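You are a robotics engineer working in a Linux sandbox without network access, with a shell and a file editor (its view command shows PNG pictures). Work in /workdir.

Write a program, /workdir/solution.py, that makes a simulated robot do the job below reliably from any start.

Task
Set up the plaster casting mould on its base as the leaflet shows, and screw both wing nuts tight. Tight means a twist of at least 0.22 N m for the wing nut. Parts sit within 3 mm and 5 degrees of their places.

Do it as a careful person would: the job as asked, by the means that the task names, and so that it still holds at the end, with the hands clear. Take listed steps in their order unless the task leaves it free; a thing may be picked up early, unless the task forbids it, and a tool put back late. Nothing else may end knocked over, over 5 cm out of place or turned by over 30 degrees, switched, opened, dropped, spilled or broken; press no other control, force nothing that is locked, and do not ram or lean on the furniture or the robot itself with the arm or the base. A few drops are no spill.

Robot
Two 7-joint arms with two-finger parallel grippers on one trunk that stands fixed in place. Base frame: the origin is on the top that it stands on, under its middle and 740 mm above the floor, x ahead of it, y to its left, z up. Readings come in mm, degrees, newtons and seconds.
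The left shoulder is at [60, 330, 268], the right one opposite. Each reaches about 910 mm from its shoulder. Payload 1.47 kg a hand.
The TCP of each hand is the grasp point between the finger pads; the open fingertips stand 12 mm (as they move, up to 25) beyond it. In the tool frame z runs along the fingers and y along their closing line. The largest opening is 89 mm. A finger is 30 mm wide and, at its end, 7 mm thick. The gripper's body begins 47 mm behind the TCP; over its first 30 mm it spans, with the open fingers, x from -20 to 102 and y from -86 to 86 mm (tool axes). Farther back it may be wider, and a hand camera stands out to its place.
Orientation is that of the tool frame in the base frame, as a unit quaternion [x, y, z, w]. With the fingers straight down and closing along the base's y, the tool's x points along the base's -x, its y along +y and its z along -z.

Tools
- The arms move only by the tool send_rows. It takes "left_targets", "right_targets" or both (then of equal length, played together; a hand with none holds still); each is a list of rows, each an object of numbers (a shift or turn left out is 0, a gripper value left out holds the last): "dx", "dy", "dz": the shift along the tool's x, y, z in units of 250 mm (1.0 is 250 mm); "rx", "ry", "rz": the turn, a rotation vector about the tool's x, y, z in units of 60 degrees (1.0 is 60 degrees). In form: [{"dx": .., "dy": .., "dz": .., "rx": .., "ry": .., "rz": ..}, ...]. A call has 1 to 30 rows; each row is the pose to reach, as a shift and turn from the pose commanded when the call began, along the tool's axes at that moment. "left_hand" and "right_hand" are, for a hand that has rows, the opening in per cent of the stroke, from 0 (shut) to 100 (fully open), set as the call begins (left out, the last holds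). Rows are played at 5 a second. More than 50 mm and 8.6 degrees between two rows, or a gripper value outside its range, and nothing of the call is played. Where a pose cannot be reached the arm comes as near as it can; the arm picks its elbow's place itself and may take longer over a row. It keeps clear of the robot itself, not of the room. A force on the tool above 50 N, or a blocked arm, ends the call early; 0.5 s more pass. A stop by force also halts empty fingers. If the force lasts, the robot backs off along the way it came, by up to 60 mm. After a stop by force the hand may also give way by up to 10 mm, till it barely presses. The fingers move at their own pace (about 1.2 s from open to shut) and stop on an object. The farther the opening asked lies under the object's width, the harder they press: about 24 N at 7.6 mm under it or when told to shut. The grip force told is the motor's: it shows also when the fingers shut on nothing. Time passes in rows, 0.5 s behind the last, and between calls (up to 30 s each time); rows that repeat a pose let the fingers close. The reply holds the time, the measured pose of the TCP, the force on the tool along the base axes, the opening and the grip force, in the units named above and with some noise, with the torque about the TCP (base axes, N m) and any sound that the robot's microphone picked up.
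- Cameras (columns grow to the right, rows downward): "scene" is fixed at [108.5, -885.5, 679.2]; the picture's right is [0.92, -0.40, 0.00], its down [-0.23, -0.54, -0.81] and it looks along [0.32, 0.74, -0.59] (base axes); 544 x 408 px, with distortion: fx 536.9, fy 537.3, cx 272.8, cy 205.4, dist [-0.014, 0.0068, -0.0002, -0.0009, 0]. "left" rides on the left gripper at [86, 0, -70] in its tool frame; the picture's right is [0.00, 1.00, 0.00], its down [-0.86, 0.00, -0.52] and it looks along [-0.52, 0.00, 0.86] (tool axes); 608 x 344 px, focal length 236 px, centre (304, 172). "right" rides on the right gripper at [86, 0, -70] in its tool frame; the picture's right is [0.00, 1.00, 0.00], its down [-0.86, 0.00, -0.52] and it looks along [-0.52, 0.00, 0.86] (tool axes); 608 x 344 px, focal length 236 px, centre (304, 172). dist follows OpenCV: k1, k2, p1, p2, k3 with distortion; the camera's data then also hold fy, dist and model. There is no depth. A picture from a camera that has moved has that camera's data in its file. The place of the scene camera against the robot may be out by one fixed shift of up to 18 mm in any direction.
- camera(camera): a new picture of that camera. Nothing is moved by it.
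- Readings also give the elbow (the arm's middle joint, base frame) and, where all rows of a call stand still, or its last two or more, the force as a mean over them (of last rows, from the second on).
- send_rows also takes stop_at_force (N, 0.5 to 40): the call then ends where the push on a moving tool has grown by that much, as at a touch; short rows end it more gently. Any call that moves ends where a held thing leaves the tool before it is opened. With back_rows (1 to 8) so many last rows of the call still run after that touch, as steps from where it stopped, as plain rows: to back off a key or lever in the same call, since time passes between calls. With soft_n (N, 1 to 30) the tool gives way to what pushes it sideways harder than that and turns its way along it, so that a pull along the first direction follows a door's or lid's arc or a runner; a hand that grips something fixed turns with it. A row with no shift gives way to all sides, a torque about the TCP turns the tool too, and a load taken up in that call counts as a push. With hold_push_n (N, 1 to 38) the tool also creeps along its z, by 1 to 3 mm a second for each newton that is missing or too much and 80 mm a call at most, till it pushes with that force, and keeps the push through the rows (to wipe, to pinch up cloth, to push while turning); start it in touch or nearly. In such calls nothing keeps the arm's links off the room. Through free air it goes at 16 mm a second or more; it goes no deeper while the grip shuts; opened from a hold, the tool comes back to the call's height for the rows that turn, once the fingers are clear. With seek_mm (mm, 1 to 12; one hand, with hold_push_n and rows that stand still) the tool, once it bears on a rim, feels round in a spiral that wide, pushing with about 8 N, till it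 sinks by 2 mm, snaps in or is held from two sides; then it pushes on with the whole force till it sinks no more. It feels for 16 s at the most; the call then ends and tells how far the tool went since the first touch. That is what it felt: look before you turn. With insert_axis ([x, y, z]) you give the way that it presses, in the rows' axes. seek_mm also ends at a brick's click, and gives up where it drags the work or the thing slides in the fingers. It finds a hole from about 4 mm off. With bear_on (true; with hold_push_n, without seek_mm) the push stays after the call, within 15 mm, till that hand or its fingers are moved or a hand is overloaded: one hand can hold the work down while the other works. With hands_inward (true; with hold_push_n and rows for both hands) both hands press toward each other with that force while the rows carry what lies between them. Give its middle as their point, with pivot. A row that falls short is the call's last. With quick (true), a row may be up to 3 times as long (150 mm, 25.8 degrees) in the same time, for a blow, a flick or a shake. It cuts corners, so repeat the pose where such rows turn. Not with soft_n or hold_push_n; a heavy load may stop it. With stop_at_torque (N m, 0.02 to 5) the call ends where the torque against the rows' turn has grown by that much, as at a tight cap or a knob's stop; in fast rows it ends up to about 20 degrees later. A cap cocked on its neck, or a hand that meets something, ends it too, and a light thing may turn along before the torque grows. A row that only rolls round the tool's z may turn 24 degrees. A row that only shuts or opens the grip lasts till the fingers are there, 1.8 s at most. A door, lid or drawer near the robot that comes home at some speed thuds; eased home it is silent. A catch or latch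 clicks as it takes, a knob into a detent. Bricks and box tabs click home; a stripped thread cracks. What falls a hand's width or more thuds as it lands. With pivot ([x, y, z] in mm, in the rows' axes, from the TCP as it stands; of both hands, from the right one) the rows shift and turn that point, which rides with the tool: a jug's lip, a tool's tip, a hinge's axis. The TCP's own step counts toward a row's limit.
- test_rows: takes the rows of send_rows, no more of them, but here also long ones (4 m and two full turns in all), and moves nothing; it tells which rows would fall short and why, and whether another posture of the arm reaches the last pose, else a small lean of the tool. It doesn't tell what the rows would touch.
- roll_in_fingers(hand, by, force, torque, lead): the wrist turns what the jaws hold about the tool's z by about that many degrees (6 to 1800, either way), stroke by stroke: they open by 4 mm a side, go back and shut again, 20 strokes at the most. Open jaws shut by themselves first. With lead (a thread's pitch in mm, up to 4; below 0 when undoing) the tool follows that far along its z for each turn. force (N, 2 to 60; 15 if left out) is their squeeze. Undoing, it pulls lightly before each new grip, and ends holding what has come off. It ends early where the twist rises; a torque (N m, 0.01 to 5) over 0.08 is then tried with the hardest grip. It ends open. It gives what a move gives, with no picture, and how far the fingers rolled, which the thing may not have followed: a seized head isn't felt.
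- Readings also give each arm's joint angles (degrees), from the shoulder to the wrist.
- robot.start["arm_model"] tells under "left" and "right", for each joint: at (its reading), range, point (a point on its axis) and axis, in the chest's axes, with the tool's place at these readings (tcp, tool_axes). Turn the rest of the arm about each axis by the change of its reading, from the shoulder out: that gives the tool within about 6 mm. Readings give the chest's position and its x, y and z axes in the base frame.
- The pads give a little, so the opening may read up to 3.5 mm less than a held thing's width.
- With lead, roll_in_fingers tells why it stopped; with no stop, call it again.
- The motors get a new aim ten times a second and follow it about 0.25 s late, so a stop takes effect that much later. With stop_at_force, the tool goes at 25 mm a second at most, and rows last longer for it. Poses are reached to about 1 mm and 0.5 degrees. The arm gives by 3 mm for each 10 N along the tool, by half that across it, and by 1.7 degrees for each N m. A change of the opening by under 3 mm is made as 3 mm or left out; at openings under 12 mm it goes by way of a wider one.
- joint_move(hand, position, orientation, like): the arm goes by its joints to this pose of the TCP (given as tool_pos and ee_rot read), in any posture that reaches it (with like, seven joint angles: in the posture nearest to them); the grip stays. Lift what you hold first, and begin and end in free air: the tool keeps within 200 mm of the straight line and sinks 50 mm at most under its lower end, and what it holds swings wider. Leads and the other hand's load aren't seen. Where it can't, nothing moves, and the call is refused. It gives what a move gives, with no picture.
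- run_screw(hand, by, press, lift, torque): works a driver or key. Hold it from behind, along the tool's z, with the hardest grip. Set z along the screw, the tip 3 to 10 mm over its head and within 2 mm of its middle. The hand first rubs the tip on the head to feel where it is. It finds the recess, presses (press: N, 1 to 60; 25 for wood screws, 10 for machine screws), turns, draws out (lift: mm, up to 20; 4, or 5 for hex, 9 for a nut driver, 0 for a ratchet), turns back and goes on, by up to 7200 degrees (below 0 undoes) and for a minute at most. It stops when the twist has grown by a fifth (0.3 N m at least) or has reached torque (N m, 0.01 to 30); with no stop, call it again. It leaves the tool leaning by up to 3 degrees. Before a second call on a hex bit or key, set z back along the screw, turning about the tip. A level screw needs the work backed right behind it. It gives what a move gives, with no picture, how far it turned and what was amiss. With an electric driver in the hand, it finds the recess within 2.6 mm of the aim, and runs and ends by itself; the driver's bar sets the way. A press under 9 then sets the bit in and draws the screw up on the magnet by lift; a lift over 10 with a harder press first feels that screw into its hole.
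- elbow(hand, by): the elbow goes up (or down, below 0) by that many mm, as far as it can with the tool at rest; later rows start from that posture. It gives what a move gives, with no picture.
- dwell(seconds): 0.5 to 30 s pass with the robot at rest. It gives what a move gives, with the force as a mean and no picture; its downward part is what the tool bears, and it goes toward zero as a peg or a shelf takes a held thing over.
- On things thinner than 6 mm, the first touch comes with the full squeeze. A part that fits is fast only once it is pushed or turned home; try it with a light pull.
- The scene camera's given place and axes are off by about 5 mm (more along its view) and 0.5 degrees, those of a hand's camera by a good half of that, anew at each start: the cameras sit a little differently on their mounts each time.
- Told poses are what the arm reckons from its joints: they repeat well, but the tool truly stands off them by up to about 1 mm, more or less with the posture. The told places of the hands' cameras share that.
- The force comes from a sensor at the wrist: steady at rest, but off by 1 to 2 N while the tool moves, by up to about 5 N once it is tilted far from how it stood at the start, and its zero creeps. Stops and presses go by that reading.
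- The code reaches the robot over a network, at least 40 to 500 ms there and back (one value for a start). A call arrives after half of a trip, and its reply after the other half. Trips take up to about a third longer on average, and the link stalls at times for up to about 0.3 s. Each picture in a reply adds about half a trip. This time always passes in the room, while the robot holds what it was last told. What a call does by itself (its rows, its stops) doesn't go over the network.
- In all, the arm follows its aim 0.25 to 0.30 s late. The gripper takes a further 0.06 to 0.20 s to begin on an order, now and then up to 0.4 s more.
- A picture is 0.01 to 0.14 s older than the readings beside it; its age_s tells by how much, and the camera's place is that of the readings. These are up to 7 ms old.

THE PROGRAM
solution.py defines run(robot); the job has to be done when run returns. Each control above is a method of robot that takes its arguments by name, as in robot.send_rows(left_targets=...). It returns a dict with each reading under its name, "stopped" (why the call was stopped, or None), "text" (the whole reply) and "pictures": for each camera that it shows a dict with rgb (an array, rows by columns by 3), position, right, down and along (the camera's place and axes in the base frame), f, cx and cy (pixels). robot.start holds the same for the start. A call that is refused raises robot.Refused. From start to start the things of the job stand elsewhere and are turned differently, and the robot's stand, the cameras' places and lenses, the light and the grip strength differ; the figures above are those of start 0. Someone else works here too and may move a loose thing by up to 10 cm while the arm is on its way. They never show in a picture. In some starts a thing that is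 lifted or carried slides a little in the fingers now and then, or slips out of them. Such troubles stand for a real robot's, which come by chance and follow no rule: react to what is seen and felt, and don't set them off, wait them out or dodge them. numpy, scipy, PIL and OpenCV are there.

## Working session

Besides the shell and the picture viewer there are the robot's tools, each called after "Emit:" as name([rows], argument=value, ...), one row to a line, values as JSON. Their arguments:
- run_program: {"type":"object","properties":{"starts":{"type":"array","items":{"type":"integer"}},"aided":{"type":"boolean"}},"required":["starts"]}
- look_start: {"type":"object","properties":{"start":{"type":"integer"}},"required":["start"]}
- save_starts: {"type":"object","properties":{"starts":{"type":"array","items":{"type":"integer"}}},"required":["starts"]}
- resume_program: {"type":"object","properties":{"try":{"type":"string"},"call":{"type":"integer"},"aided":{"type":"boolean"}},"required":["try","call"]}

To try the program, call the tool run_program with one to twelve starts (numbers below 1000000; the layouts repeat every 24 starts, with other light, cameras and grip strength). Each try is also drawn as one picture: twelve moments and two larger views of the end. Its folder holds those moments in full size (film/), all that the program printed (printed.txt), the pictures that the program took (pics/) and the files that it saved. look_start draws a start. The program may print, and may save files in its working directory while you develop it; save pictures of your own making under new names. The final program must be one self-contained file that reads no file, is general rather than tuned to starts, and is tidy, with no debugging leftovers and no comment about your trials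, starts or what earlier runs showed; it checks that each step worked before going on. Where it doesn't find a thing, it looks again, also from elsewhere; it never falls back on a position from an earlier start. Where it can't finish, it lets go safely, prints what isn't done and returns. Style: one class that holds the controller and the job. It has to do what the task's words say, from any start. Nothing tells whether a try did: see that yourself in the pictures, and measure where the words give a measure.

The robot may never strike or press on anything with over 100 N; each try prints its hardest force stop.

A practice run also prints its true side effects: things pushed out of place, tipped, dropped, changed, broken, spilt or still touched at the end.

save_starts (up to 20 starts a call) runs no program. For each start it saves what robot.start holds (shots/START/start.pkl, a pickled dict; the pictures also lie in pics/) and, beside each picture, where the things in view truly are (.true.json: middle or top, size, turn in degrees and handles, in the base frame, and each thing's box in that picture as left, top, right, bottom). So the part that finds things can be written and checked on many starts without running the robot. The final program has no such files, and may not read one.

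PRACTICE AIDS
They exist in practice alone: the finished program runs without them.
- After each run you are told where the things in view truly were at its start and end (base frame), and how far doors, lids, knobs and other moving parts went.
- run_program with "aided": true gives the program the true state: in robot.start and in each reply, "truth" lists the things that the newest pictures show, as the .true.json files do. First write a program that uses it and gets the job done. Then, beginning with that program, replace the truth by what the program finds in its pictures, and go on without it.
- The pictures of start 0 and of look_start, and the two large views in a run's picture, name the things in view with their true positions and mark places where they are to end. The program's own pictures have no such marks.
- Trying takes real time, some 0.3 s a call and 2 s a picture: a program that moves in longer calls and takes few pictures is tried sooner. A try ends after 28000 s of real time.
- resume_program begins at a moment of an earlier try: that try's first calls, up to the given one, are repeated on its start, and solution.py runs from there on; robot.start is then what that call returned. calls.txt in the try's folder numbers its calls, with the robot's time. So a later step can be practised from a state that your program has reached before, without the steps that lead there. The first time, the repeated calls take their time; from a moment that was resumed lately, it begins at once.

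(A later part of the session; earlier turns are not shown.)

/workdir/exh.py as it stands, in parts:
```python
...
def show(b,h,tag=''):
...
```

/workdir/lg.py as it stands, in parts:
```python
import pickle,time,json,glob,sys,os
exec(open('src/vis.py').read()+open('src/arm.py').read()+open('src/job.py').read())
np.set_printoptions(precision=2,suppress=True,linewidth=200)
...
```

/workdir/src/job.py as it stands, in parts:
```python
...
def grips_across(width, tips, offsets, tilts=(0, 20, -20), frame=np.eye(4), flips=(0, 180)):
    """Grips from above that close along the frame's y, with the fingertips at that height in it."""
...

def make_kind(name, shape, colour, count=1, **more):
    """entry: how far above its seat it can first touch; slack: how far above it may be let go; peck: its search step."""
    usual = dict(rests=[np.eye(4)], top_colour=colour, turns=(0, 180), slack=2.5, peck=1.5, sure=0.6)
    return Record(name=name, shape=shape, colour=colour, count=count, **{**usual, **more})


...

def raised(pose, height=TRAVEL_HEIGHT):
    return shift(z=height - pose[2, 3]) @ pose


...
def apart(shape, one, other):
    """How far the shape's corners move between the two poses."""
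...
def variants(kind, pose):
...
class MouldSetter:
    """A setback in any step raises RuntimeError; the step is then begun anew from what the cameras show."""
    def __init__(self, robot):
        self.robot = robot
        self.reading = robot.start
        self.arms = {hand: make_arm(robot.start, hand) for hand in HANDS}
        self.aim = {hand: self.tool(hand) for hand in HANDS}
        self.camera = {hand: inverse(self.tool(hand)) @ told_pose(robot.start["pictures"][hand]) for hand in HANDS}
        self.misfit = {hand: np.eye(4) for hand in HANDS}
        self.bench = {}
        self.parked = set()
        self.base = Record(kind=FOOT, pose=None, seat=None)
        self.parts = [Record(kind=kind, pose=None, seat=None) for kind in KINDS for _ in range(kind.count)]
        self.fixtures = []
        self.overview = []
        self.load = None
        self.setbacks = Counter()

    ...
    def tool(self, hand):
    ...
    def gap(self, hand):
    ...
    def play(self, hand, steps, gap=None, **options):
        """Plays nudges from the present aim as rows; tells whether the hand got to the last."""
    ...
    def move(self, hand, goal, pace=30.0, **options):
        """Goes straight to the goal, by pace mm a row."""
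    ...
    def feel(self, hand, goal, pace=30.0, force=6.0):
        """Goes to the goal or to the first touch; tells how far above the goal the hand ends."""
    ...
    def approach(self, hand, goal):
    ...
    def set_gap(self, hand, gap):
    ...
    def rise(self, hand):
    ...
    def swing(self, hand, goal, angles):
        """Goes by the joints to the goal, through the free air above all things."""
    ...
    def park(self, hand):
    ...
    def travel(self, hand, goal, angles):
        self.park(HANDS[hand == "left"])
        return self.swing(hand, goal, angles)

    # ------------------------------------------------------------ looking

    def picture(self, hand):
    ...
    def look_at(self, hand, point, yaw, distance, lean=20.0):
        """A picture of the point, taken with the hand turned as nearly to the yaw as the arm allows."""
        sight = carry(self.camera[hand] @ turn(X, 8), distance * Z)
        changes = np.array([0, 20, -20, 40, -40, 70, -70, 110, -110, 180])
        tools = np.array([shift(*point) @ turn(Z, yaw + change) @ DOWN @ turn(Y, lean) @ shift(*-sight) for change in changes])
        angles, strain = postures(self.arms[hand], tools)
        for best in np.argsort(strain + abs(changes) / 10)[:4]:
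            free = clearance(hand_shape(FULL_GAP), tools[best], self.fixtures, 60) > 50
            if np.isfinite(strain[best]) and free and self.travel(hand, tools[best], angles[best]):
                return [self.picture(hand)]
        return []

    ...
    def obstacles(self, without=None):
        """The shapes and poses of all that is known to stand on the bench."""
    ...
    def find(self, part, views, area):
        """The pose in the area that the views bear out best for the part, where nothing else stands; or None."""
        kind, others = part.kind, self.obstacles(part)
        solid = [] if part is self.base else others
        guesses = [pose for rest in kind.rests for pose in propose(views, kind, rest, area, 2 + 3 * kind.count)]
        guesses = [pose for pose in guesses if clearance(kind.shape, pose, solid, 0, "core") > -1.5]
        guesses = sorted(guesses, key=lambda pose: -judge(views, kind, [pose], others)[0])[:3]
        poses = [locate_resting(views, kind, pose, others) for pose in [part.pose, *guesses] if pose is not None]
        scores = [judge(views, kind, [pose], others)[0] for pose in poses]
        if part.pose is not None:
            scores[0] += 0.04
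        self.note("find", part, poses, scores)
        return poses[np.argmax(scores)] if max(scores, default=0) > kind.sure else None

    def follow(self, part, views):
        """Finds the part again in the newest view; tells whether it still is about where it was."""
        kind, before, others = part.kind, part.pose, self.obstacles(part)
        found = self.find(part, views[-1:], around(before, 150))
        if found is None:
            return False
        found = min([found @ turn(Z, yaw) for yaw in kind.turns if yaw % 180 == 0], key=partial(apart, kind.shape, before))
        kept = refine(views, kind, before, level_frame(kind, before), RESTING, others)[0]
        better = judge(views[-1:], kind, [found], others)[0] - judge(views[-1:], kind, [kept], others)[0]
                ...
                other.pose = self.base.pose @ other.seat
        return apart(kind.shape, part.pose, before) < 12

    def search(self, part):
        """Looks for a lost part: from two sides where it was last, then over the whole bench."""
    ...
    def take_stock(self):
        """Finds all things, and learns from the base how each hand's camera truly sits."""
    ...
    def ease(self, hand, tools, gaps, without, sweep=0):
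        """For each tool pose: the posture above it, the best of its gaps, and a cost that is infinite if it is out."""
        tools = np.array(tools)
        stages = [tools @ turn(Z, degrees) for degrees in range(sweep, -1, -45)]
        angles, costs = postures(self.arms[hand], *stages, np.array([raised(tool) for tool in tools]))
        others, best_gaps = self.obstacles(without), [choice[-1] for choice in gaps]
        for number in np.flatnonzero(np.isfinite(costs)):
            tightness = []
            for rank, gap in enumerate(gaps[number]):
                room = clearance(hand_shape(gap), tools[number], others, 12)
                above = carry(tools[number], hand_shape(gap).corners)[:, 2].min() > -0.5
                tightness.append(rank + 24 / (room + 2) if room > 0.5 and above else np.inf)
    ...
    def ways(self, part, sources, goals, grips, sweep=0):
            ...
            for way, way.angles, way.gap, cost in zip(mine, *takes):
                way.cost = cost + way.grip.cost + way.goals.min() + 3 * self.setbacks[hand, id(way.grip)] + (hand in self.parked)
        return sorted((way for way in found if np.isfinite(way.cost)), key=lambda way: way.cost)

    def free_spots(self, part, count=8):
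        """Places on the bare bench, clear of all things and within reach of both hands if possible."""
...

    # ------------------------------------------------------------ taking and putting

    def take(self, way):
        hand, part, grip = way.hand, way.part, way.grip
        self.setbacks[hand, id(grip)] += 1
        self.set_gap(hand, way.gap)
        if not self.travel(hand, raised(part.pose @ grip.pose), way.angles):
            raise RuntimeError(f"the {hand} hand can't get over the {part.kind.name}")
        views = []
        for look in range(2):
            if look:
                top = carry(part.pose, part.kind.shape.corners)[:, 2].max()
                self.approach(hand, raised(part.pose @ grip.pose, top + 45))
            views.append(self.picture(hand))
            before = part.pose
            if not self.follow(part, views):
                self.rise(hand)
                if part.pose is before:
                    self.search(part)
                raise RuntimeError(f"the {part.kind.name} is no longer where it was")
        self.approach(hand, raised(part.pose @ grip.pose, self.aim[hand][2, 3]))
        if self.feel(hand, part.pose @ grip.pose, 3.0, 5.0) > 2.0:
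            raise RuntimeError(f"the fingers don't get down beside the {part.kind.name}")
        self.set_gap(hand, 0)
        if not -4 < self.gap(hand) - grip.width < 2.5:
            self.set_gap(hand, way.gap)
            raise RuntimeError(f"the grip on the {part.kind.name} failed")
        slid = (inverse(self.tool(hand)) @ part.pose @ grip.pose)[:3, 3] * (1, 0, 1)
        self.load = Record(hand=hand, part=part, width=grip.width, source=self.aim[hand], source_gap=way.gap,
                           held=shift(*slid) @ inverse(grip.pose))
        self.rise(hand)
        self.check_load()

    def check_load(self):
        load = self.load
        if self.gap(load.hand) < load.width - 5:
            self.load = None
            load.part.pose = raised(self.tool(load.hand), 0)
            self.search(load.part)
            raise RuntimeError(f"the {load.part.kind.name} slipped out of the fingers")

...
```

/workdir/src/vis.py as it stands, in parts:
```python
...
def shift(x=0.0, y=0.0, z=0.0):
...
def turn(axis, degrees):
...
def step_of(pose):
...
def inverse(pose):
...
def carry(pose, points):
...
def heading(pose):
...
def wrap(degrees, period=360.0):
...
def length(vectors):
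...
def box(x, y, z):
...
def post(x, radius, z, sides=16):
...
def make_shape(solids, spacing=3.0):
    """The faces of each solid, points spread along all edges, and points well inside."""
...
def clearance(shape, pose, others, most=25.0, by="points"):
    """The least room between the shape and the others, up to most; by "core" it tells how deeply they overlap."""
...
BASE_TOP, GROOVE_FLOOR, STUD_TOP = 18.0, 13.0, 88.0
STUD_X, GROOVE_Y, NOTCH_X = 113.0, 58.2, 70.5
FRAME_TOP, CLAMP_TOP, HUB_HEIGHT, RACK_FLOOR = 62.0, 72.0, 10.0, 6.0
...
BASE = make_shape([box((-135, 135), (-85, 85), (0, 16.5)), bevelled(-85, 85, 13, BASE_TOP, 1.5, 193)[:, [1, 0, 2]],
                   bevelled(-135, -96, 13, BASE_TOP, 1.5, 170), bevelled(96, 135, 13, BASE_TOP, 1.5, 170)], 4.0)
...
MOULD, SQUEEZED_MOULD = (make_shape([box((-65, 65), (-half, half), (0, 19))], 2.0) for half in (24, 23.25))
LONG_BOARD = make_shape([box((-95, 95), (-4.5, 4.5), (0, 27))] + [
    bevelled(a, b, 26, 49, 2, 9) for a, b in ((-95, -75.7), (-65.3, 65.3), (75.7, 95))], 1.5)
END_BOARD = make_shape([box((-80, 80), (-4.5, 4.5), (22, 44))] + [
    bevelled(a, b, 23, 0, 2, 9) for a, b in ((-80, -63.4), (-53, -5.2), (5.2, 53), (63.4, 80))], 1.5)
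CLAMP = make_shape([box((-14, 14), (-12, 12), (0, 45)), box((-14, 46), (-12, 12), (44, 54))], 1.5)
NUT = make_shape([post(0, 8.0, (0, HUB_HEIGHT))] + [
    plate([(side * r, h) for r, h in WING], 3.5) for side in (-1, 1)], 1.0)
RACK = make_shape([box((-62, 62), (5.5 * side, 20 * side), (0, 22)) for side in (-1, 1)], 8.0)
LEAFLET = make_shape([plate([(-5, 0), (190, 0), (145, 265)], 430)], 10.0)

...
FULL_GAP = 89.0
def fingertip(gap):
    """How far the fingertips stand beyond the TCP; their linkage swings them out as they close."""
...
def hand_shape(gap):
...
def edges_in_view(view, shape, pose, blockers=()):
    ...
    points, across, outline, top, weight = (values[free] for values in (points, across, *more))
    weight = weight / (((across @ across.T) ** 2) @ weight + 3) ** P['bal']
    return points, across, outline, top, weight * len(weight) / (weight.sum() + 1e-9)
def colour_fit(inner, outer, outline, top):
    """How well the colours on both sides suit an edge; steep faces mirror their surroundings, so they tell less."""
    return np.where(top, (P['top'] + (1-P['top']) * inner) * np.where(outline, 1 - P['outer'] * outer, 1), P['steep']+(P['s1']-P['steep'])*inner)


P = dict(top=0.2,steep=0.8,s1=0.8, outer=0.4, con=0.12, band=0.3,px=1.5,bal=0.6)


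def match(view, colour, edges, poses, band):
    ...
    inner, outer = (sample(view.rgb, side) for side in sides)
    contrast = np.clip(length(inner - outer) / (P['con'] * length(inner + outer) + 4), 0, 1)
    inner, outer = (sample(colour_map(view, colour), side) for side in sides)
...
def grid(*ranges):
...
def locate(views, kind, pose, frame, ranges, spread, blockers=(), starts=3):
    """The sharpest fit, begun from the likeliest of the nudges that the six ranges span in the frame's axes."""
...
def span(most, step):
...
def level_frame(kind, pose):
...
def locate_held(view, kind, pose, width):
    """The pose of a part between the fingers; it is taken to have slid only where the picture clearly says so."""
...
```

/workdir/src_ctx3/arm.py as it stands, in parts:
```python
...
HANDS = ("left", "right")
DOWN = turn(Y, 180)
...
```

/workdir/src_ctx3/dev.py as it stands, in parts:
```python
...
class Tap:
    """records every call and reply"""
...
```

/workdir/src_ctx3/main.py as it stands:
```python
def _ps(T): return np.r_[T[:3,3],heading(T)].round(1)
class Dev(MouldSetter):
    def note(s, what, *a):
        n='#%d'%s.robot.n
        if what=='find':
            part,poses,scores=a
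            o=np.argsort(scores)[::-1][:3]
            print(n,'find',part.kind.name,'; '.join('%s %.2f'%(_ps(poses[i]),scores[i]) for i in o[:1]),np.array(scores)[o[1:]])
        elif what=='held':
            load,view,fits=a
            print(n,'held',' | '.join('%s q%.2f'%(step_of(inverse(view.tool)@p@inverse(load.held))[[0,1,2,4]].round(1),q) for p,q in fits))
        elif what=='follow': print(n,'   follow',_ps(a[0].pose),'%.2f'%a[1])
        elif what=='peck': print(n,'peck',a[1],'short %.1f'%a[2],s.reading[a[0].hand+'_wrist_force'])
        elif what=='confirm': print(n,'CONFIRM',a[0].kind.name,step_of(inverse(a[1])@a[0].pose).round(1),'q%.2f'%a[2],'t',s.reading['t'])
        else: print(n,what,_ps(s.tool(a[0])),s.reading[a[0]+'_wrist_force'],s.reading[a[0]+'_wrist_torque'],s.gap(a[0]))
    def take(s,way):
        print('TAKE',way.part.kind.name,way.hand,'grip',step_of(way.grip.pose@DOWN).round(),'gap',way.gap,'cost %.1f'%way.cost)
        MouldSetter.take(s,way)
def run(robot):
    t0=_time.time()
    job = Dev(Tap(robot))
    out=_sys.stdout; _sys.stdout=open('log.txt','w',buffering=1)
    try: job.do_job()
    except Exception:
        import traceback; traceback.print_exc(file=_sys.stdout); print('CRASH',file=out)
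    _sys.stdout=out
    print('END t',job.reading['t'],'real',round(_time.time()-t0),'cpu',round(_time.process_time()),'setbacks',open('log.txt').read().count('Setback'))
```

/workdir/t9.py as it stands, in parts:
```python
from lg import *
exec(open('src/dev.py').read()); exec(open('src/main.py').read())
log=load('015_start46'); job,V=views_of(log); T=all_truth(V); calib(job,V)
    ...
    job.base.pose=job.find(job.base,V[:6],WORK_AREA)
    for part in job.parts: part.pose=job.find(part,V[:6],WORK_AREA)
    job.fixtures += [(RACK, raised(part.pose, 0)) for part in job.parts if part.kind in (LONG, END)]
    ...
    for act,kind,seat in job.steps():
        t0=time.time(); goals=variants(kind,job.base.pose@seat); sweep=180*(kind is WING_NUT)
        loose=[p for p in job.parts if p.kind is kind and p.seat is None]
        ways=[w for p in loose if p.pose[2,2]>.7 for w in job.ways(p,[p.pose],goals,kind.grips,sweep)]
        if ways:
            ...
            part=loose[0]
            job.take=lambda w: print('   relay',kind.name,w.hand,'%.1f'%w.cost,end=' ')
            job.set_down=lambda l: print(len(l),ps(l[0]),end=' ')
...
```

```bash
cd /workdir && cut -c1-220 runs/017_start5/log.txt | tail -90; cat src/x_reach.py
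```

```text
#506 held [0. 0. 0. 0.] q0.58 | [0.  0.  0.1 0.1] q0.59 | [ 3.1 -0.1 10.3 -2.1] q0.87
#506 find base [ 234.  -203.     0.3   91.9] 0.93 [0.8  0.56]
#506    follow [ 234.  -203.1    0.3   91.9] 0.00
#508 peck [ 0 -1] short 14.9 [-0.7, -0.2, 0.9]
#510 held [-0.  -0.1 -0.   0. ] q0.83 | [-0.1 -0.1 -0.2  0.9] q0.80 | [-0.9 -0.3  6.   0.2] q0.82
#510 find base [ 233.7 -203.     0.3   91.9] 0.95 [0.91 0.29]
#510    follow [ 233.9 -203.1    0.2   91.8] -0.02
#512 peck [0 1] short 8.6 [-0.4, 2.6, -0.7]
#514 held [ 0.   0.1 -0.  -0. ] q0.81 | [ 0.1  0.1 -0.2 -0.2] q0.82 | [ 1.5  0.1  3.1 -2.2] q0.81
#514 find base [ 233.8 -203.3    0.2   92. ] 0.97 [0.93 0.38]
#514    follow [ 234.1 -203.3    0.2   91.9] -0.01
#516 peck [-1  0] short 9.2 [-1.1, 0.6, 0.7]
#518 held [ 0.   0.1 -0.  -0. ] q0.81 | [ 0.2  0.  -0.1 -0.2] q0.82 | [ 2.8  0.1  7.6 -4.3] q0.81
#518 find base [ 234.1 -203.1    0.1   91.9] 0.97 [0.93 0.41]
#518    follow [ 234.1 -203.2    0.1   91.9] 0.00
#520 peck [1 0] short -1.0 [-0.2, 0.8, 0.0]
#523 find base [ 234.  -203.1    0.1   91.9] 0.97 [0.92 0.47]
#523    follow [ 234.  -203.1    0.1   91.9] 0.00
#523 CONFIRM end board [ 3.4  0.4 -0.1  0.  -0.  -0. ] q0.78 t 1073.4
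TAKE clamp right grip [15.  0. 63.  0. 20.  0.] gap 46 cost 11.1
#527 find clamp [ 387.5 -347.6   -0.   -83.7] 0.86 [0.81 0.81]
#527    follow [ 387.5 -347.6   -0.   -83.7] 0.09
Setback: the clamp is no longer where it was
TAKE clamp right grip [ 15.  -0.  63.  31.   0. 177.] gap 46 cost 11.1
#529 find clamp [ 391.2 -379.5    0.    96.4] 0.92 [0.87 0.83]
#529    follow [ 391.2 -379.5    0.    96.4] 0.10
Setback: the clamp is no longer where it was
TAKE clamp left grip [ 15.  -0.  63.  31.   0. 177.] gap 46 cost 12.4
#533 find clamp [ 392.5 -378.3    0.1   96.2] 0.98 [0.94 0.6 ]
#533    follow [ 392.5 -378.3    0.1   96.2] 0.00
#535 find clamp [ 392.8 -378.3   -0.    96.4] 0.99 [0.95 0.61]
#535    follow [ 392.7 -378.3    0.    96.3] 0.00
   REFUSED joint_move it found no way there; nothing moved
Setback: the clamp can't be brought to its place
TAKE clamp left grip [15.  0. 63.  0. 20.  0.] gap 46 cost 11.6
#545 find clamp [ 389.5 -347.7   -0.   -83.5] 0.84 [0.83 0.7 ]
#545    follow [ 389.5 -347.7   -0.   -83.5] 0.06
Setback: the clamp is no longer where it was
TAKE clamp right grip [15.  0. 63.  0. 20.  0.] gap 46 cost 15.0
#548 find clamp [ 391.9 -381.9   -0.    96.4] 0.89 [0.74 0.71]
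#548    follow [ 391.9 -381.9   -0.    96.4] 0.38
Setback: the clamp is no longer where it was
TAKE clamp right grip [ 15.  -0.  63.  31.   0. 177.] gap 46 cost 14.1
#550 find clamp [ 392.1 -380.9   -0.    96. ] 0.95 [0.91 0.59]
#550    follow [ 392.1 -380.9   -0.    96. ] 0.00
#552 find clamp [ 392.3 -381.7    0.    96. ] 1.00 [0.96 0.64]
#552    follow [ 392.2 -381.     0.1   96. ] 0.02
#558 held [-0.1 -0.  -0.   0. ] q0.90 | [ 0.1 -0.1 -0.4  0.3] q0.91 | [ 0.1 -0.1 -0.4  0.3] q0.91
#558 find base [ 235.  -202.3    0.2   91.4] 0.89 [0.41 0.1 ]
#558    follow [ 235.  -202.3    0.2   91.5] -0.00
#560 held [-0.  0. -0.  0.] q0.89 | [ 0.1  0.  -0.2  0.1] q0.89 | [ 0.1  0.  -0.2  0.1] q0.89
#560 find base [ 233.9 -202.8    0.1   91.8] 0.93 [0.06 0.06]
#560    follow [ 233.9 -202.8    0.1   91.8] 0.09
#562 peck [0 0] short 0.3 [-0.9, 0.4, 0.9]
#565 find base [ 233.9 -202.5    0.1   91.9] 0.91 [0.15 0.09]
#565    follow [ 233.9 -202.5    0.1   91.9] -0.00
#565 CONFIRM clamp [-0.3 -0.1  0.3 -0.   0.1 -0.1] q1.00 t 1163.6
TAKE clamp right grip [ 6.  0. 59.  0. -0.  0.] gap 46 cost 4.2
#569 find clamp [ 461.2 -451.    -0.    93.6] 0.89 [0.87 0.85]
#569    follow [ 461.2 -451.    -0.    93.6] -0.00
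#571 find clamp [ 461.  -449.9   -0.    93.5] 0.99 [0.95 0.83]
#571    follow [ 461.1 -450.     0.    93.5] 0.00
#577 held [ 0.   0.1 -0.  -0. ] q0.86 | [ 0.3  0.1 -0.4 -0. ] q0.87 | [-2.5  0.1 -2.2  4.6] q0.92
#577 find base [ 234.8 -202.8    0.2   91.9] 0.85 [0.28 0.21]
#577    follow [ 234.7 -202.7    0.2   91.9] 0.01
#579 held [ 0. -0.  0.  0.] q0.79 | [-0.  -0.1  0.1  0. ] q0.80 | [ 2.5 -0.   1.5 -4.3] q0.90
#579 find base [ 234.5 -202.7    0.3   92. ] 0.94 [0.17 0.15]
#579    follow [ 234.6 -202.7    0.3   91.9] 0.00
#581 peck [0 0] short 1.0 [-0.6, 0.7, 0.5]
#584 find base [ 234.7 -202.8    0.3   91.9] 0.96 [0.27 0.17]
#584    follow [ 234.7 -202.8    0.4   91.9] 0.00
#584 CONFIRM clamp [ 0.7  0.2 -0.2  0.  -0.  -0.3] q1.00 t 1204.7
Setback: no grip on the wing nut is within reach
Setback: no grip on the wing nut is within reach
Setback: no grip on the wing nut is within reach
Setback: no grip on the wing nut is within reach
Setback: no grip on the wing nut is within reach
Setback: no grip on the wing nut is within reach
Setback: no grip on the wing nut is within reach
Setback: no grip on the wing nut is within reach
Traceback (most recent call last):
  File "solution.py", line 1188, in run
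    try: job.do_job()
         ~~~~~~~~~~^^
  File "solution.py", line 1128, in do_job
    self.persist(action, kind, seat)
    ~~~~~~~~~~~~^^^^^^^^^^^^^^^^^^^^
  File "solution.py", line 1123, in persist
    raise RuntimeError("given up")
RuntimeError: given up
import re
def run(robot):
    job=MouldSetter(robot)
    def test(hand,steps):
        rows=[dict(zip(("dx","dy","dz","rx","ry","rz"),(np.array(s)/np.repeat([250,60],3)).tolist())) for s in steps]
        t=robot.test_rows(**{hand+'_targets':rows})['text']
        m=re.search(r'\(row (\d+): ([^;]*);',t)
        return (int(m.group(1)),m.group(2)[-22:]) if m else (99,'')
    S=np.array([60,-330,0])
    studs=[(191,-230),(239,-313),(243,-279),(228,-232),(99,-145),(96,-126),(271,-396)]
    def trial(hand,studs):
        for p in studs:
            az=np.degrees(np.arctan2(p[1]+330,p[0]-60))
            ok=False
            for yaw in (az+180,az+150,az+210):
                g=shift(*p,190)@turn(Z,yaw)@DOWN
                a,st=postures(job.arms[hand],g[None])
                if job.swing(hand,g,a[0]): ok=True; break
            if not ok: print(hand,p,'refused',st); continue
            res=[test(hand,[[0,0,30*k,0,0,0] for k in (1,2,3)]+[[0,0,90,0,0,s*d] for d in range(10,171,10)]) for s in (1,-1)]
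            print(hand,p,'yaw',round(yaw-az),'strain',st.round(1),[((k-4)*10,w) for k,w in res],np.round(job.reading[hand+'_joint angles']))
    for h in HANDS: job.set_gap(h,46)
    job.park('left'); trial('right',studs)
    for j1,r in ((-85,450),(-130,420)):
        job.park('left')
        pk=shift(*(S+(0,0,330)))@turn(Z,j1)@shift(r)@turn(Z,180)@DOWN
        print('PARK',j1,job.swing('right',pk,postures(job.arms['right'],pk[None])[0][0]),job.reading['right_joint angles'])
        trial('left',studs[:-1])
```

```bash
cd /workdir && cp -r src src_ctx4 && python - <<'EOF'
import re
s=open('src/vis.py').read()
s=s.replace("** P['bal']","** 0.6")
s=s.replace("""    return np.where(top, (P['top'] + (1-P['top']) * inner) * np.where(outline, 1 - P['outer'] * outer, 1), P['steep']+(P['s1']-P['steep'])*inner)


P = dict(top=0.2,steep=0.8,s1=0.8, outer=0.4, con=0.12, band=0.3,px=1.5,bal=0.6)
""","""    return np.where(top, (0.2 + 0.8 * inner) * (1 - 0.4 * outer * outline), 0.8)
""")
s=s.replace("steep faces mirror their surroundings, so they tell less.","steep faces mirror their surroundings, so they tell nothing.")
s=s.replace("P['con']","0.12").replace("P['px']","1.5")
s=s.replace("""LEAFLET = make_shape(""","""POLE = make_shape([box((-75, 75), (-48, 48), (0, 105)), post(0, 45, (0, 700), 8)], 15.0)
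OWN_COLUMN, OTHER_ARM = (make_shape([post(0, radius, (0, 600), 12)], 15.0) for radius in (72, 125))
LEAFLET = make_shape(""")
open('src/vis.py','w').write(s)

s=open('src/job.py').read()
a=s.index('def make_kind'); b=s.index('def raised')
s=s[:a]+'''def make_kind(name, shape, colour, sure, count=1, **more):
    """sure: the least match that counts as seeing it; entry: how far above its seat it can first touch;
    slack: how far above its seat it may be let go; wide: how far outward it keeps on the way down; peck: its search step."""
    usual = dict(rests=[np.eye(4)], top_colour=colour, turns=(0, 180), slack=2.0, wide=0.0, peck=1.0)
    return Record(name=name, shape=shape, colour=colour, sure=sure, count=count, **{**usual, **more})


NUT_LYING, NUT_LEANING = shift(z=8) @ turn(X, 90), shift(z=4) @ turn(X, 30)
NUT_TIPS = grips_across(36, 2, [-15], [0], inverse(NUT_LYING) @ turn(Z, 90))
BOARD = dict(rests=[shift(z=RACK_FLOOR)], top_colour="varnish")
SILICONE = dict(grips=grips_across(47, 8, [0, 25, -25]), entry=7.0, slack=4.5, peck=1.8)

FOOT = make_kind("base", BASE, "wood", 0.66)
PINK = make_kind("pink mould", MOULD, "pink", 0.72, **SILICONE)
BLUE = make_kind("blue mould", MOULD, "blue", 0.72, **SILICONE)
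LONG = make_kind("long board", LONG_BOARD, "brown", 0.6, 3, grips=grips_across(9, 29, [0, 25, -25, 45, -45]),
                 entry=24.0, wide=2.5, **BOARD)
END = make_kind("end board", END_BOARD, "brown", 0.6, 2, grips=grips_across(9, 24, [0, 29, -29]),
                entry=44.0, wide=1.0, peck=1.3, **BOARD)
BLOCK = make_kind("clamp", CLAMP, "yellow", 0.6, 2, grips=grips_across(24, 34, [6]), entry=70.0, turns=(0,))
WING_NUT = make_kind("wing nut", NUT, "steel", 0.66, 2, grips=grips_across(16, 2, [0], [0]), entry=10.0, slack=4.0,
                     turns=range(0, 360, 30), rests=[NUT_LYING, np.eye(4)])
KINDS = (PINK, BLUE, LONG, END, BLOCK, WING_NUT)

THREAD_TOP, PITCH, TIGHT, SWEEP, PAST_WINGS = 78.0, 1.0, 0.36, 240, 46
PECKS = sorted(grid(range(2, -3, -1), range(-2, 3)), key=lambda step: length(step * (1, 1.1)))[:13]
WORK_AREA = ((0, -680), (620, 400))
TRAVEL_HEIGHT = 210.0
PARKING = {"left": shift(300, 400, 330) @ turn(Z, 180) @ DOWN, "right": shift(285, -720, 330) @ turn(Z, 120) @ DOWN}
SURVEY = {"left": ((440, 140, 180), (200, 170, 90), (280, -80, 220)),
          "right": ((240, -200, 150), (440, -250, 180), (330, -440, 110))}


'''+s[b:]
s=s.replace('''        self.aim = {hand: self.tool(hand) for hand in HANDS}
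''','''        self.body = {hand: [(POLE, np.eye(4))] + [(OWN_COLUMN if side == hand else OTHER_ARM, shift(*arm.points[0, :2]))
                                                  for side, arm in self.arms.items()] for hand in HANDS}
        self.aim = {hand: self.tool(hand) for hand in HANDS}
''')
s=s.replace('''        self.park(HANDS[hand == "left"])
        return self.swing(hand, goal, angles)
''','''        self.park(HANDS[hand == "left"])
        arrived = self.swing(hand, goal, angles)
        self.setbacks[hand] += not arrived
        return arrived
''')
s=s.replace('''        for best in np.argsort(strain + abs(changes) / 10)[:4]:
            free = clearance(hand_shape(FULL_GAP), tools[best], self.fixtures, 60) > 50
            if np.isfinite(strain[best]) and free and self.travel(hand, tools[best], angles[best]):''','''        for best in np.argsort(strain + abs(changes) / 10):
            room = min(clearance(hand_shape(FULL_GAP), tools[best], self.fixtures, 60) - 50,
                       clearance(hand_shape(FULL_GAP), tools[best], self.body[hand]))
            if np.isfinite(strain[best]) and room > 0 and self.travel(hand, tools[best], angles[best]):''')
s=s.replace('''        stages = [tools @ turn(Z, degrees) for degrees in range(sweep, -1, -45)]
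''','''        stages = [tools @ turn(Z, degrees) for degrees in range(sweep, -1, -40)]
''')
s=s.replace('''        for number in np.flatnonzero(np.isfinite(costs)):
            tightness = []
''','''        for number in np.flatnonzero(np.isfinite(costs)):
            room = min(clearance(hand_shape(gaps[number][0]), stage[number], self.body[hand]) for stage in stages)
            costs[number] += 3 - room / 10 if room > 0 else np.inf
            tightness = []
''')
s=s.replace("+ 3 * self.setbacks[hand, id(way.grip)] + (hand in self.parked)","+ (hand in self.parked)\n                way.cost += 3 * self.setbacks[hand, id(way.grip)] + 2 * self.setbacks[hand]")
a=s.index('    # ------------------------------------------------------------ taking and putting')
s=s[:a]+'''    # ------------------------------------------------------------ taking and putting

    def take(self, way):
        """Takes the part up that way, unless it turns out to be elsewhere; tells whether it did."""
        hand, part, grip = way.hand, way.part, way.grip
        self.set_gap(hand, way.gap)
        if not self.travel(hand, raised(part.pose @ grip.pose), way.angles):
            self.setbacks[hand, id(grip)] += 1
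            return False
        views, planned = [], part.pose
        for height in (TRAVEL_HEIGHT, carry(part.pose, part.kind.shape.corners)[:, 2].max() + 45):
            if views:
                self.approach(hand, raised(part.pose @ grip.pose, height))
            views.append(self.picture(hand))
            if not self.follow(part, views):
                self.search(part)
                return False
            if apart(part.kind.shape, part.pose, planned) > 12:
                return False
        self.setbacks[hand, id(grip)] += 1
        self.approach(hand, raised(part.pose @ grip.pose, self.aim[hand][2, 3]))
        if self.feel(hand, part.pose @ grip.pose, 3.0, 5.0) > 2.0:
            raise RuntimeError(f"the fingers don't get down beside the {part.kind.name}")
        self.set_gap(hand, 0)
        if not -4 < self.gap(hand) - grip.width < 2.5:
            self.set_gap(hand, way.gap)
            raise RuntimeError(f"the grip on the {part.kind.name} failed")
        slid = (inverse(self.tool(hand)) @ part.pose @ grip.pose)[:3, 3] * (1, 0, 1)
        self.load = Record(hand=hand, part=part, width=grip.width, source=part.pose, held=shift(*slid) @ inverse(grip.pose))
        self.rise(hand)
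        self.check_load()
        return True

    def check_load(self):
        load = self.load
        if self.gap(load.hand) < load.width - 5:
            self.load = None
            load.part.pose = raised(self.tool(load.hand), 0)
            self.search(load.part)
            raise RuntimeError(f"the {load.part.kind.name} slipped out of the fingers")

    def look_at_load(self):
        """Takes a picture and finds in it how the load now sits between the fingers."""
        load = self.load
        self.check_load()
        view = self.picture(load.hand)
        load.part.pose = locate_held(view, load.part.kind, view.tool @ load.held, load.width)
        self.note("held", load, view)
        load.held = inverse(view.tool) @ load.part.pose
        view.blockers.append((load.part.kind.shape, load.part.pose))
        return view

    def carry_to(self, goals, sweep=0):
        """Brings the load over the goal that is easiest to reach; tells which that is."""
        load = self.load
        tools = [shift(z=load.part.kind.slack) @ goal @ inverse(load.held) for goal in goals]
        angles, _, costs = self.ease(load.hand, tools, [[load.width + 4]] * len(goals), load.part, sweep)
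        for best in np.argsort(costs)[:3]:
            arrived = np.isfinite(costs[best]) and self.travel(load.hand, raised(tools[best]), angles[best])
            self.check_load()
            if arrived:
                return best
        raise RuntimeError(f"the {load.part.kind.name} can't be brought to its place")

    def let_go(self):
        """Opens the fingers as far as there is room for them, up to a little more than is needed."""
        load, self.load = self.load, None
        others = self.obstacles(load.part)
        roomy = clearance(hand_shape(load.width + 14), self.tool(load.hand), others) > 1
        self.set_gap(load.hand, load.width + (14 if roomy else 5))

    def set_down(self, goals):
        """Puts the load down in one of the goal poses."""
        load = self.load
        goal = goals[self.carry_to(goals)]
        for height in (60, 25):
            self.look_at_load()
            self.approach(load.hand, shift(z=height) @ goal @ inverse(load.held))
        self.check_load()
        self.feel(load.hand, shift(z=-4) @ goal @ inverse(load.held), 1.5, 3.0)
        self.let_go()
        load.part.pose = goal
        self.rise(load.hand)

    def press_home(self, above, wide):
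        """Lowers the load to above(0), keeping wide at first; tells how far above its seat it ends."""
        hand, kind = self.load.hand, self.load.part.kind
        short = self.feel(hand, above(8, wide), 2.0, 5.0) + 8 if wide else 0
        if short < 10:
            if wide:
                self.move(hand, above(8))
            short = self.feel(hand, above(-1.5), 2.0, 5.0) - 1.5
        self.note("peck", self.load, short)
        if kind.slack < short < kind.entry - 8:
            short = self.feel(hand, above(-4), 2.0, 12.0) - 4
            self.note("firm", self.load, short)
        if kind.slack < short < min(kind.entry - 8, 10):
            circle = [[1.3 * np.cos(angle), 1.3 * np.sin(angle), 0, 0, 0, 0] for angle in np.arange(12) * np.pi / 4]
            self.play(hand, circle + [np.zeros(6)] * 2, hold_push_n=5.0, insert_axis=(-self.aim[hand][2, :3]).tolist())
            short = self.tool(hand)[2, 3] - above(0)[2, 3]
            self.note("wiggle", self.load, short)
        self.check_load()
        return short

    def insert(self, seat, sweep=0):
        """Lowers the load into its seat on the base, feeling around where it doesn't go in at once; tells its seat."""
        load, kind = self.load, self.load.part.kind
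        outward = turn(Z, np.degrees(np.arctan2(seat[1, 3], seat[0, 3])) if seat[:2, 3].any() else 90)
        wide = kind.wide * seat[:2, 3].any()

        def above(height, out=0.0, peck=(0, 0)):
            offset = carry(outward, (kind.peck * peck[0] + out, kind.peck * peck[1], height))
            return self.base.pose @ shift(*offset) @ seat @ inverse(load.held)

        def watch():
            views[1:] = [self.look_at_load()]
            before = self.base.pose
            if not self.follow(self.base, views):
                raise RuntimeError("the base is not to be seen")
            return apart(BASE, self.base.pose, before) < 12

        for _ in range(3):
            seat, views = variants(kind, seat)[self.carry_to(variants(kind, self.base.pose @ seat), sweep)], []
            if not watch():
                continue
            self.approach(load.hand, above(max(kind.entry + 12, 32)))
            for peck in PECKS:
                if not watch():
                    break
                self.approach(load.hand, above(kind.entry + 3, wide, peck))
                short = self.press_home(partial(above, peck=peck), wide)
                if short <= kind.slack:
                    if kind.shape is MOULD:
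                        self.move(load.hand, shift(*carry(self.base.pose @ outward, 1.5 * X) - self.base.pose[:3, 3]) @ self.aim[load.hand])
                    return seat
                self.move(load.hand, shift(z=kind.entry + 8 - short) @ self.aim[load.hand])
            else:
                break
        raise RuntimeError(f"the {kind.name} doesn't go into its place")

    def sits(self, part, seat, views):
        """Tells whether the views show the part in that seat; if not, its pose is set to what they show."""
        kind, wanted = part.kind, self.base.pose @ seat
        ranges = span(6, 1), span(3, 1), np.arange(0, 9, 2), [0], [0], [0]
        pose, sharp = locate(views, kind, wanted, level_frame(kind, wanted), ranges, (3, 3, 2, 0.5, 1, 1), self.obstacles(part))
        self.note("confirm", part, inverse(wanted) @ pose, sharp)
        good = sharp > 0.2 and apart(kind.shape, pose, wanted) < 3.5
        part.seat, part.pose = (seat, wanted) if good else (None, pose)
        return good

    def relay(self, part, goals, sweep):
        """Lays the part where a grip is to be had that brings it to its goals; a lying nut is stood up there."""
        lying = part.kind is WING_NUT and part.pose[2, 2] < 0.7
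        spots = [spot @ turn(Z, yaw) for spot in self.free_spots(part) for yaw in range(0, 360, 45)]
        onward = np.full(len(spots), np.inf)
        for way in self.ways(part, spots, goals, part.kind.grips, sweep) if spots else ():
            onward[way.source] = min(onward[way.source], way.cost)
        spots = [spots[number] for number in np.argsort(onward)[:24] if onward[number] < onward.min() + 6]
        if lying and part.pose[2, 1] < 0:
            part.pose = part.pose @ turn(Z, 180)
        for rest, grips in ((NUT_LEANING, NUT_TIPS[:1]), (NUT_LYING, NUT_TIPS)) if lying else ((np.eye(4), part.kind.grips),):
            lays = [spot @ rest for spot in spots]
            for way in self.ways(part, [part.pose], lays, grips)[:1] if lays else ():
                if self.take(way):
                    self.set_down(lays)
                    if rest is NUT_LEANING:
                        part.pose = part.pose @ inverse(rest) @ shift(y=6)
                return
        raise RuntimeError(f"no grip on the {part.kind.name} is within reach")

    def fetch(self, kind, seat, sweep=0):
        """Takes up a loose part of that kind, with a grip that can bring it to the seat."""
        loose = [part for part in self.parts if part.kind is kind and part.seat is None]
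        if all(part.pose is None for part in loose):
            self.search(loose[0])
        loose = [part for part in loose if part.pose is not None]
        for _ in range(6):
            goals = variants(kind, self.base.pose @ seat)
            ways = [way for part in loose if part.pose[2, 2] > 0.7 for way in self.ways(part, [part.pose], goals, kind.grips, sweep)]
            if not ways:
                self.relay(loose[0], goals, sweep)
            elif self.take(min(ways, key=lambda way: way.cost)):
                return
        raise RuntimeError(f"no grip brings the {kind.name} to its place")

    def place(self, kind, seat):
        self.fetch(kind, seat)
        hand, part = self.load.hand, self.load.part
        seat = self.insert(seat)
        self.let_go()
        self.move(hand, shift(z=60) @ self.aim[hand])
        views, part.pose = [self.picture(hand)], self.base.pose @ seat
        self.follow(self.base, views)
        if not self.sits(part, seat, views):
            raise RuntimeError(f"the {kind.name} doesn't sit in its place")

    # ------------------------------------------------------------ the wing nuts

    def twist(self, hand):
        """The torque that the hand feels about the upright, as a mean of several readings."""
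        readings = []
        for _ in range(4):
            self.reading = self.robot.dwell(seconds=0.5)
            readings.append(self.reading[hand + "_wrist_torque"][2])
        self.note("twist", hand, np.array(readings))
        return np.mean(readings)

    def roll(self, hand, degrees, pace=22.5, sink=0.0, **options):
        count = int(np.ceil(abs(degrees) / pace))
        return self.play(hand, np.linspace(0, [0, 0, sink, 0, 0, degrees], count + 1)[1:], **options)

    def roll_back(self, hand, start):
        """Opens the fingers past the wings and goes back round to the pose from which strokes begin."""
        self.set_gap(hand, PAST_WINGS)
        way = step_of(inverse(self.aim[hand]) @ start)
        way[3:] = 0, 0, wrap(heading(self.aim[hand]) - heading(start) + 120) - 120
        self.play(hand, np.linspace(0, way, 10)[1:])
        self.move(hand, start)

    def screw(self, kind, seat):
        self.fetch(kind, seat, SWEEP)
        hand, nut = self.load.hand, self.load.part
        seat = self.insert(seat, SWEEP)
        start = self.base.pose @ seat @ kind.grips[0].pose
        start = min((start, start @ turn(Z, 180)), key=partial(apart, NUT, self.aim[hand]))
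        self.load = None
        for stroke in range(5):
            self.roll(hand, 180, 12, hold_push_n=4.0)
            self.note("started", hand)
            caught = stroke > 0 and self.feel(hand, shift(z=5) @ self.aim[hand], 1.0, 3.0) < -1
            self.note("pulled", hand)
            self.roll_back(hand, start)
            idle = self.twist(hand)
            self.set_gap(hand, 0)
            if caught:
                break
        start = shift(z=-PITCH) @ start
        for stroke in range(20):
            seated = not self.roll(hand, 180, sink=PITCH / 2, stop_at_torque=0.12)
            self.note("stroke", hand)
            if seated:
                break
            start = raised(start, max(start[2, 3] - PITCH / 2, CLAMP_TOP + 2.5 + fingertip(16)))
            self.roll_back(hand, start)
            self.set_gap(hand, 0)
        for _ in range(30):
            twist = self.twist(hand) - idle
            self.note("fine", hand)
            if twist > TIGHT:
                break
            self.roll(hand, np.clip((TIGHT - twist) * 40, 3, 8), 4)
        self.set_gap(hand, PAST_WINGS)
        self.rise(hand)
        nut.seat = raised(seat, CLAMP_TOP)
        nut.pose = self.base.pose @ nut.seat

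    # ------------------------------------------------------------ the job

    def steps(self):
        """The leaflet's steps: what goes where on the base."""
        near = -np.sign(self.base.pose[0, 1])
        ends = [turn(Z, yaw) for yaw in (0, 180)]
        return [(self.place, BLUE, shift(0, -29 * near, BASE_TOP)), (self.place, PINK, shift(0, 29 * near, BASE_TOP)),
                *[(self.place, LONG, shift(0, y, GROOVE_FLOOR)) for y in (0, GROOVE_Y, -GROOVE_Y)],
                *[(self.place, END, end @ shift(-NOTCH_X, 0, BASE_TOP) @ turn(Z, 90)) for end in ends],
                *[(self.place, BLOCK, end @ shift(-STUD_X, 0, BASE_TOP)) for end in ends],
                *[(self.screw, WING_NUT, end @ shift(-STUD_X, 0, THREAD_TOP)) for end in ends]]

    def persist(self, action, *arguments):
        self.setbacks.clear()
        for attempt in range(4):
            try:
                return action(*arguments)
            except (RuntimeError, self.robot.Refused) as setback:
                print("Setback:", setback)
                if self.load:
                    self.set_down([self.load.source])
                for hand in HANDS:
                    self.rise(hand)
        raise RuntimeError("given up")

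    def do_job(self):
        self.take_stock()
        for action, kind, seat in self.steps():
            self.persist(action, kind, seat)
        for hand in HANDS:
            self.park(hand)

    def note(self, *what):
        pass


def run(robot):
    MouldSetter(robot).do_job()
'''
s=s.replace('''        """Finds the part again in the newest view; tells whether it still is about where it was."""''','''        """Finds the part again in the newest view; tells whether it is to be seen there."""''')
s=s.replace("        return apart(kind.shape, part.pose, before) < 12\n","        return True\n")
s=s.replace("scores[0] += 0.04","scores[0] += 0.06")
open('src/job.py','w').write(s)

open('src/main.py','w').write('''def _ps(T): return np.r_[T[:3,3],heading(T)].round(1)
class Dev(MouldSetter):
    def note(s, what, *a):
        n='#%d'%s.robot.n
        if what=='find':
            part,poses,scores=a
            o=np.argsort(scores)[::-1][:3]
            s.lastfind='%s %s'%(part.kind.name,np.array(scores)[o])
            if _sys._getframe(2).f_code.co_name!='follow' or not len(o) or max(scores)<part.kind.sure:
                print(n,'find',part.kind.name,'; '.join('%s tilt%.0f %.2f'%(_ps(poses[i]),np.degrees(np.arccos(np.clip(poses[i][2,2],-1,1))),scores[i]) for i in o[:1]),np.array(scores)[o[1:]])
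        elif what=='held':
            load,view=a
            print(n,'held',step_of(inverse(view.tool)@load.part.pose@inverse(load.held)).round(1))
        elif what=='follow': print(n,'   follow',_ps(a[0].pose),'%.2f'%a[1],s.lastfind)
        elif what in('peck','firm','wiggle'): print(n,what,'short %.1f'%a[1],s.reading[a[0].hand+'_wrist_force'])
        elif what=='confirm': print(n,'CONFIRM',a[0].kind.name,step_of(a[1]).round(1),'q%.2f'%a[2],'t',s.reading['t'])
        elif what=='twist': print(n,'twist',a[1])
        else: print(n,what,_ps(s.tool(a[0])),s.reading[a[0]+'_wrist_force'],s.reading[a[0]+'_wrist_torque'],s.gap(a[0]))
    def take(s,way):
        print('TAKE',way.part.kind.name,way.hand,'grip',step_of(way.grip.pose@DOWN).round(),'gap',way.gap,'cost %.1f'%way.cost)
        return MouldSetter.take(s,way)
def run(robot):
    t0=_time.time()
    job = Dev(Tap(robot))
    out=_sys.stdout; _sys.stdout=open('log.txt','w',buffering=1)
    try: job.do_job()
    except Exception:
        import traceback; traceback.print_exc(file=_sys.stdout); print('CRASH',file=out)
    _sys.stdout=out
    print('END t',job.reading['t'],'real',round(_time.time()-t0),'cpu',round(_time.process_time()),'setbacks',open('log.txt').read().count('Setback'))
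''')
EOF
sed -i "s/job.take=lambda w: print('   relay',kind.name,w.hand,'%.1f'%w.cost,end=' ')/job.take=lambda w: print('   relay',kind.name,w.hand,'%.1f'%w.cost,end=' ') or True/; s/sweep=180\*/sweep=SWEEP*/; s/^log=load('015_start46').*$//; s/job.parts: part.pose=job.find(part,V\[:6\],WORK_AREA)/job.parts: part.pose=job.find(part,V[:6],WORK_AREA)\n    job.parts=[p for p in job.parts if p.pose is not None or print('MISSING',p.kind.name)]/; s/        ways=\[w for p in loose/        if not loose: continue\n        ways=[w for p in loose/" t9.py
(timeout 560 python t9.py 0 7 > v/t9a.txt 2>&1 &) ; timeout 560 python t9.py 7 14 > v/t9b.txt 2>&1; sleep 5; cat v/t9a.txt v/t9b.txt | grep -E "runs|FAIL|MISS|relay|Error|line" | cut -c1-170
```

```text
runs/014_start0 find 26.9s [np.float64(0.9), np.float64(0.7), np.float64(0.3), np.float64(0.3), np.float64(0.2), np.float64(0.5), np.float64(0.5), np.float64(0.2), np.flo
   FAIL no grip on the blue mould is within reach 4.0s
   relay wing nut right 5.8 24 [202.  64.   4. -90.] 1.1s
   relay wing nut right 8.9 24 [202.  64.   8.  90.] 1.7s
runs/014_start15 find 29.4s [np.float64(1.5), np.float64(0.7), np.float64(0.9), np.float64(1.3), np.float64(1.5), np.float64(1.0), np.float64(1.1), np.float64(0.9), np.fl
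   relay wing nut right 5.8 24 [224. 138.   4.   0.] 1.3s
   relay wing nut right 6.1 24 [224. 138.   8. 180.] 1.8s
runs/014_start17 find 23.5s [np.float64(0.3), np.float64(0.5), np.float64(0.8), np.float64(0.7), np.float64(0.7), np.float64(0.6), np.float64(0.8), np.float64(1.1), np.fl
   relay wing nut left 5.5 24 [330.   0.   4.   0.] 0.8s
   relay wing nut right 5.5 24 [436.  -8.   4.  45.] 1.1s
runs/014_start8 find 23.6s [np.float64(1.1), np.float64(0.7), np.float64(0.8), np.float64(1.1), np.float64(0.7), np.float64(1.2), np.float64(1.8), np.float64(0.9), np.flo
   relay wing nut left 7.4 24 [388. 146.   4. -90.] 1.0s
   relay wing nut right 5.7 24 [386. -80.   4.   0.] 1.1s
runs/015_start25 find 29.5s [np.float64(0.9), np.float64(1.1), np.float64(0.4), np.float64(0.5), np.float64(0.7), np.float64(1.0), np.float64(1.0), np.float64(1.7), np.fl
   relay wing nut right 5.8 24 [242.  86.   4. -90.] 1.1s
   relay wing nut left 5.9 24 [242.  86.   4. -90.] 1.4s
runs/015_start27 find 29.5s [np.float64(0.8), np.float64(0.8), np.float64(1.7), np.float64(0.9), np.float64(2.0), np.float64(1.2), np.float64(1.4), np.float64(0.7), np.fl
   relay wing nut left 5.9 24 [350. 144.   4.  90.] 0.9s
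   relay wing nut left 5.9 24 [366.  62.   4.   0.] 1.2s
MISSING end board
runs/015_start29 find 23.1s [np.float64(1.1), np.float64(0.6), np.float64(0.6), np.float64(0.1), np.float64(0.2), np.float64(0.4), np.float64(0.4), np.float64(0.8), np.fl
   FAIL no grip on the wing nut is within reach 0.4s
   relay wing nut right 8.3 24 [ 434.   74.    8. -135.] 1.2s
runs/015_start30 find 28.2s [np.float64(0.7), np.float64(0.7), np.float64(0.9), np.float64(0.7), np.float64(0.8), np.float64(0.8), np.float64(0.8), np.float64(0.8), np.fl
   relay wing nut left 5.9 24 [308.  78.   4. -45.] 1.4s
   FAIL no grip on the wing nut is within reach 0.5s
runs/015_start34 find 27.8s [np.float64(0.5), np.float64(0.7), np.float64(0.9), np.float64(1.0), np.float64(0.7), np.float64(0.6), np.float64(0.5), np.float64(1.3), np.fl
   relay wing nut right 5.8 24 [204.  46.   4. -90.] 0.9s
   relay wing nut right 5.4 24 [428.  -6.   4. 135.] 1.1s
runs/015_start38 find 24.0s [np.float64(0.7), np.float64(0.2), np.float64(0.5), np.float64(0.4), np.float64(0.5), np.float64(0.5), np.float64(0.7), np.float64(0.7), np.fl
   FAIL no grip on the wing nut is within reach 1.1s
   relay wing nut right 5.7 24 [284.  40.   4.   0.] 1.1s
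runs/015_start42 find 27.0s [np.float64(1.7), np.float64(2.2), np.float64(2.8), np.float64(2.3), np.float64(2.2), np.float64(1.7), np.float64(1.6), np.float64(2.2), np.fl
   relay wing nut left 5.6 24 [348. 114.   4.  90.] 1.0s
   relay wing nut left 5.7 24 [428.  42.   4.   0.] 1.2s
runs/015_start43 find 30.0s [np.float64(1.2), np.float64(1.5), np.float64(1.1), np.float64(1.1), np.float64(1.0), np.float64(1.1), np.float64(1.2), np.float64(1.3), np.fl
   FAIL no grip on the blue mould is within reach 1.4s
   relay wing nut left 5.9 24 [402.  36.   4.  90.] 1.3s
   relay wing nut left 5.7 24 [402.  36.   4.  90.] 1.2s
runs/015_start44 find 27.1s [np.float64(0.3), np.float64(0.3), np.float64(0.9), np.float64(0.6), np.float64(1.0), np.float64(0.6), np.float64(0.4), np.float64(0.8), np.fl
   relay wing nut left 5.5 24 [444. -16.   4. 180.] 1.4s
   FAIL no grip on the wing nut is within reach 1.7s
runs/015_start46 find 25.4s [np.float64(1.7), np.float64(1.4), np.float64(0.9), np.float64(0.8), np.float64(0.8), np.float64(0.3), np.float64(0.5), np.float64(0.9), np.fl
   FAIL no grip on the wing nut is within reach 0.4s
   relay wing nut right 5.8 24 [248.  74.   4. -90.] 1.3s
```

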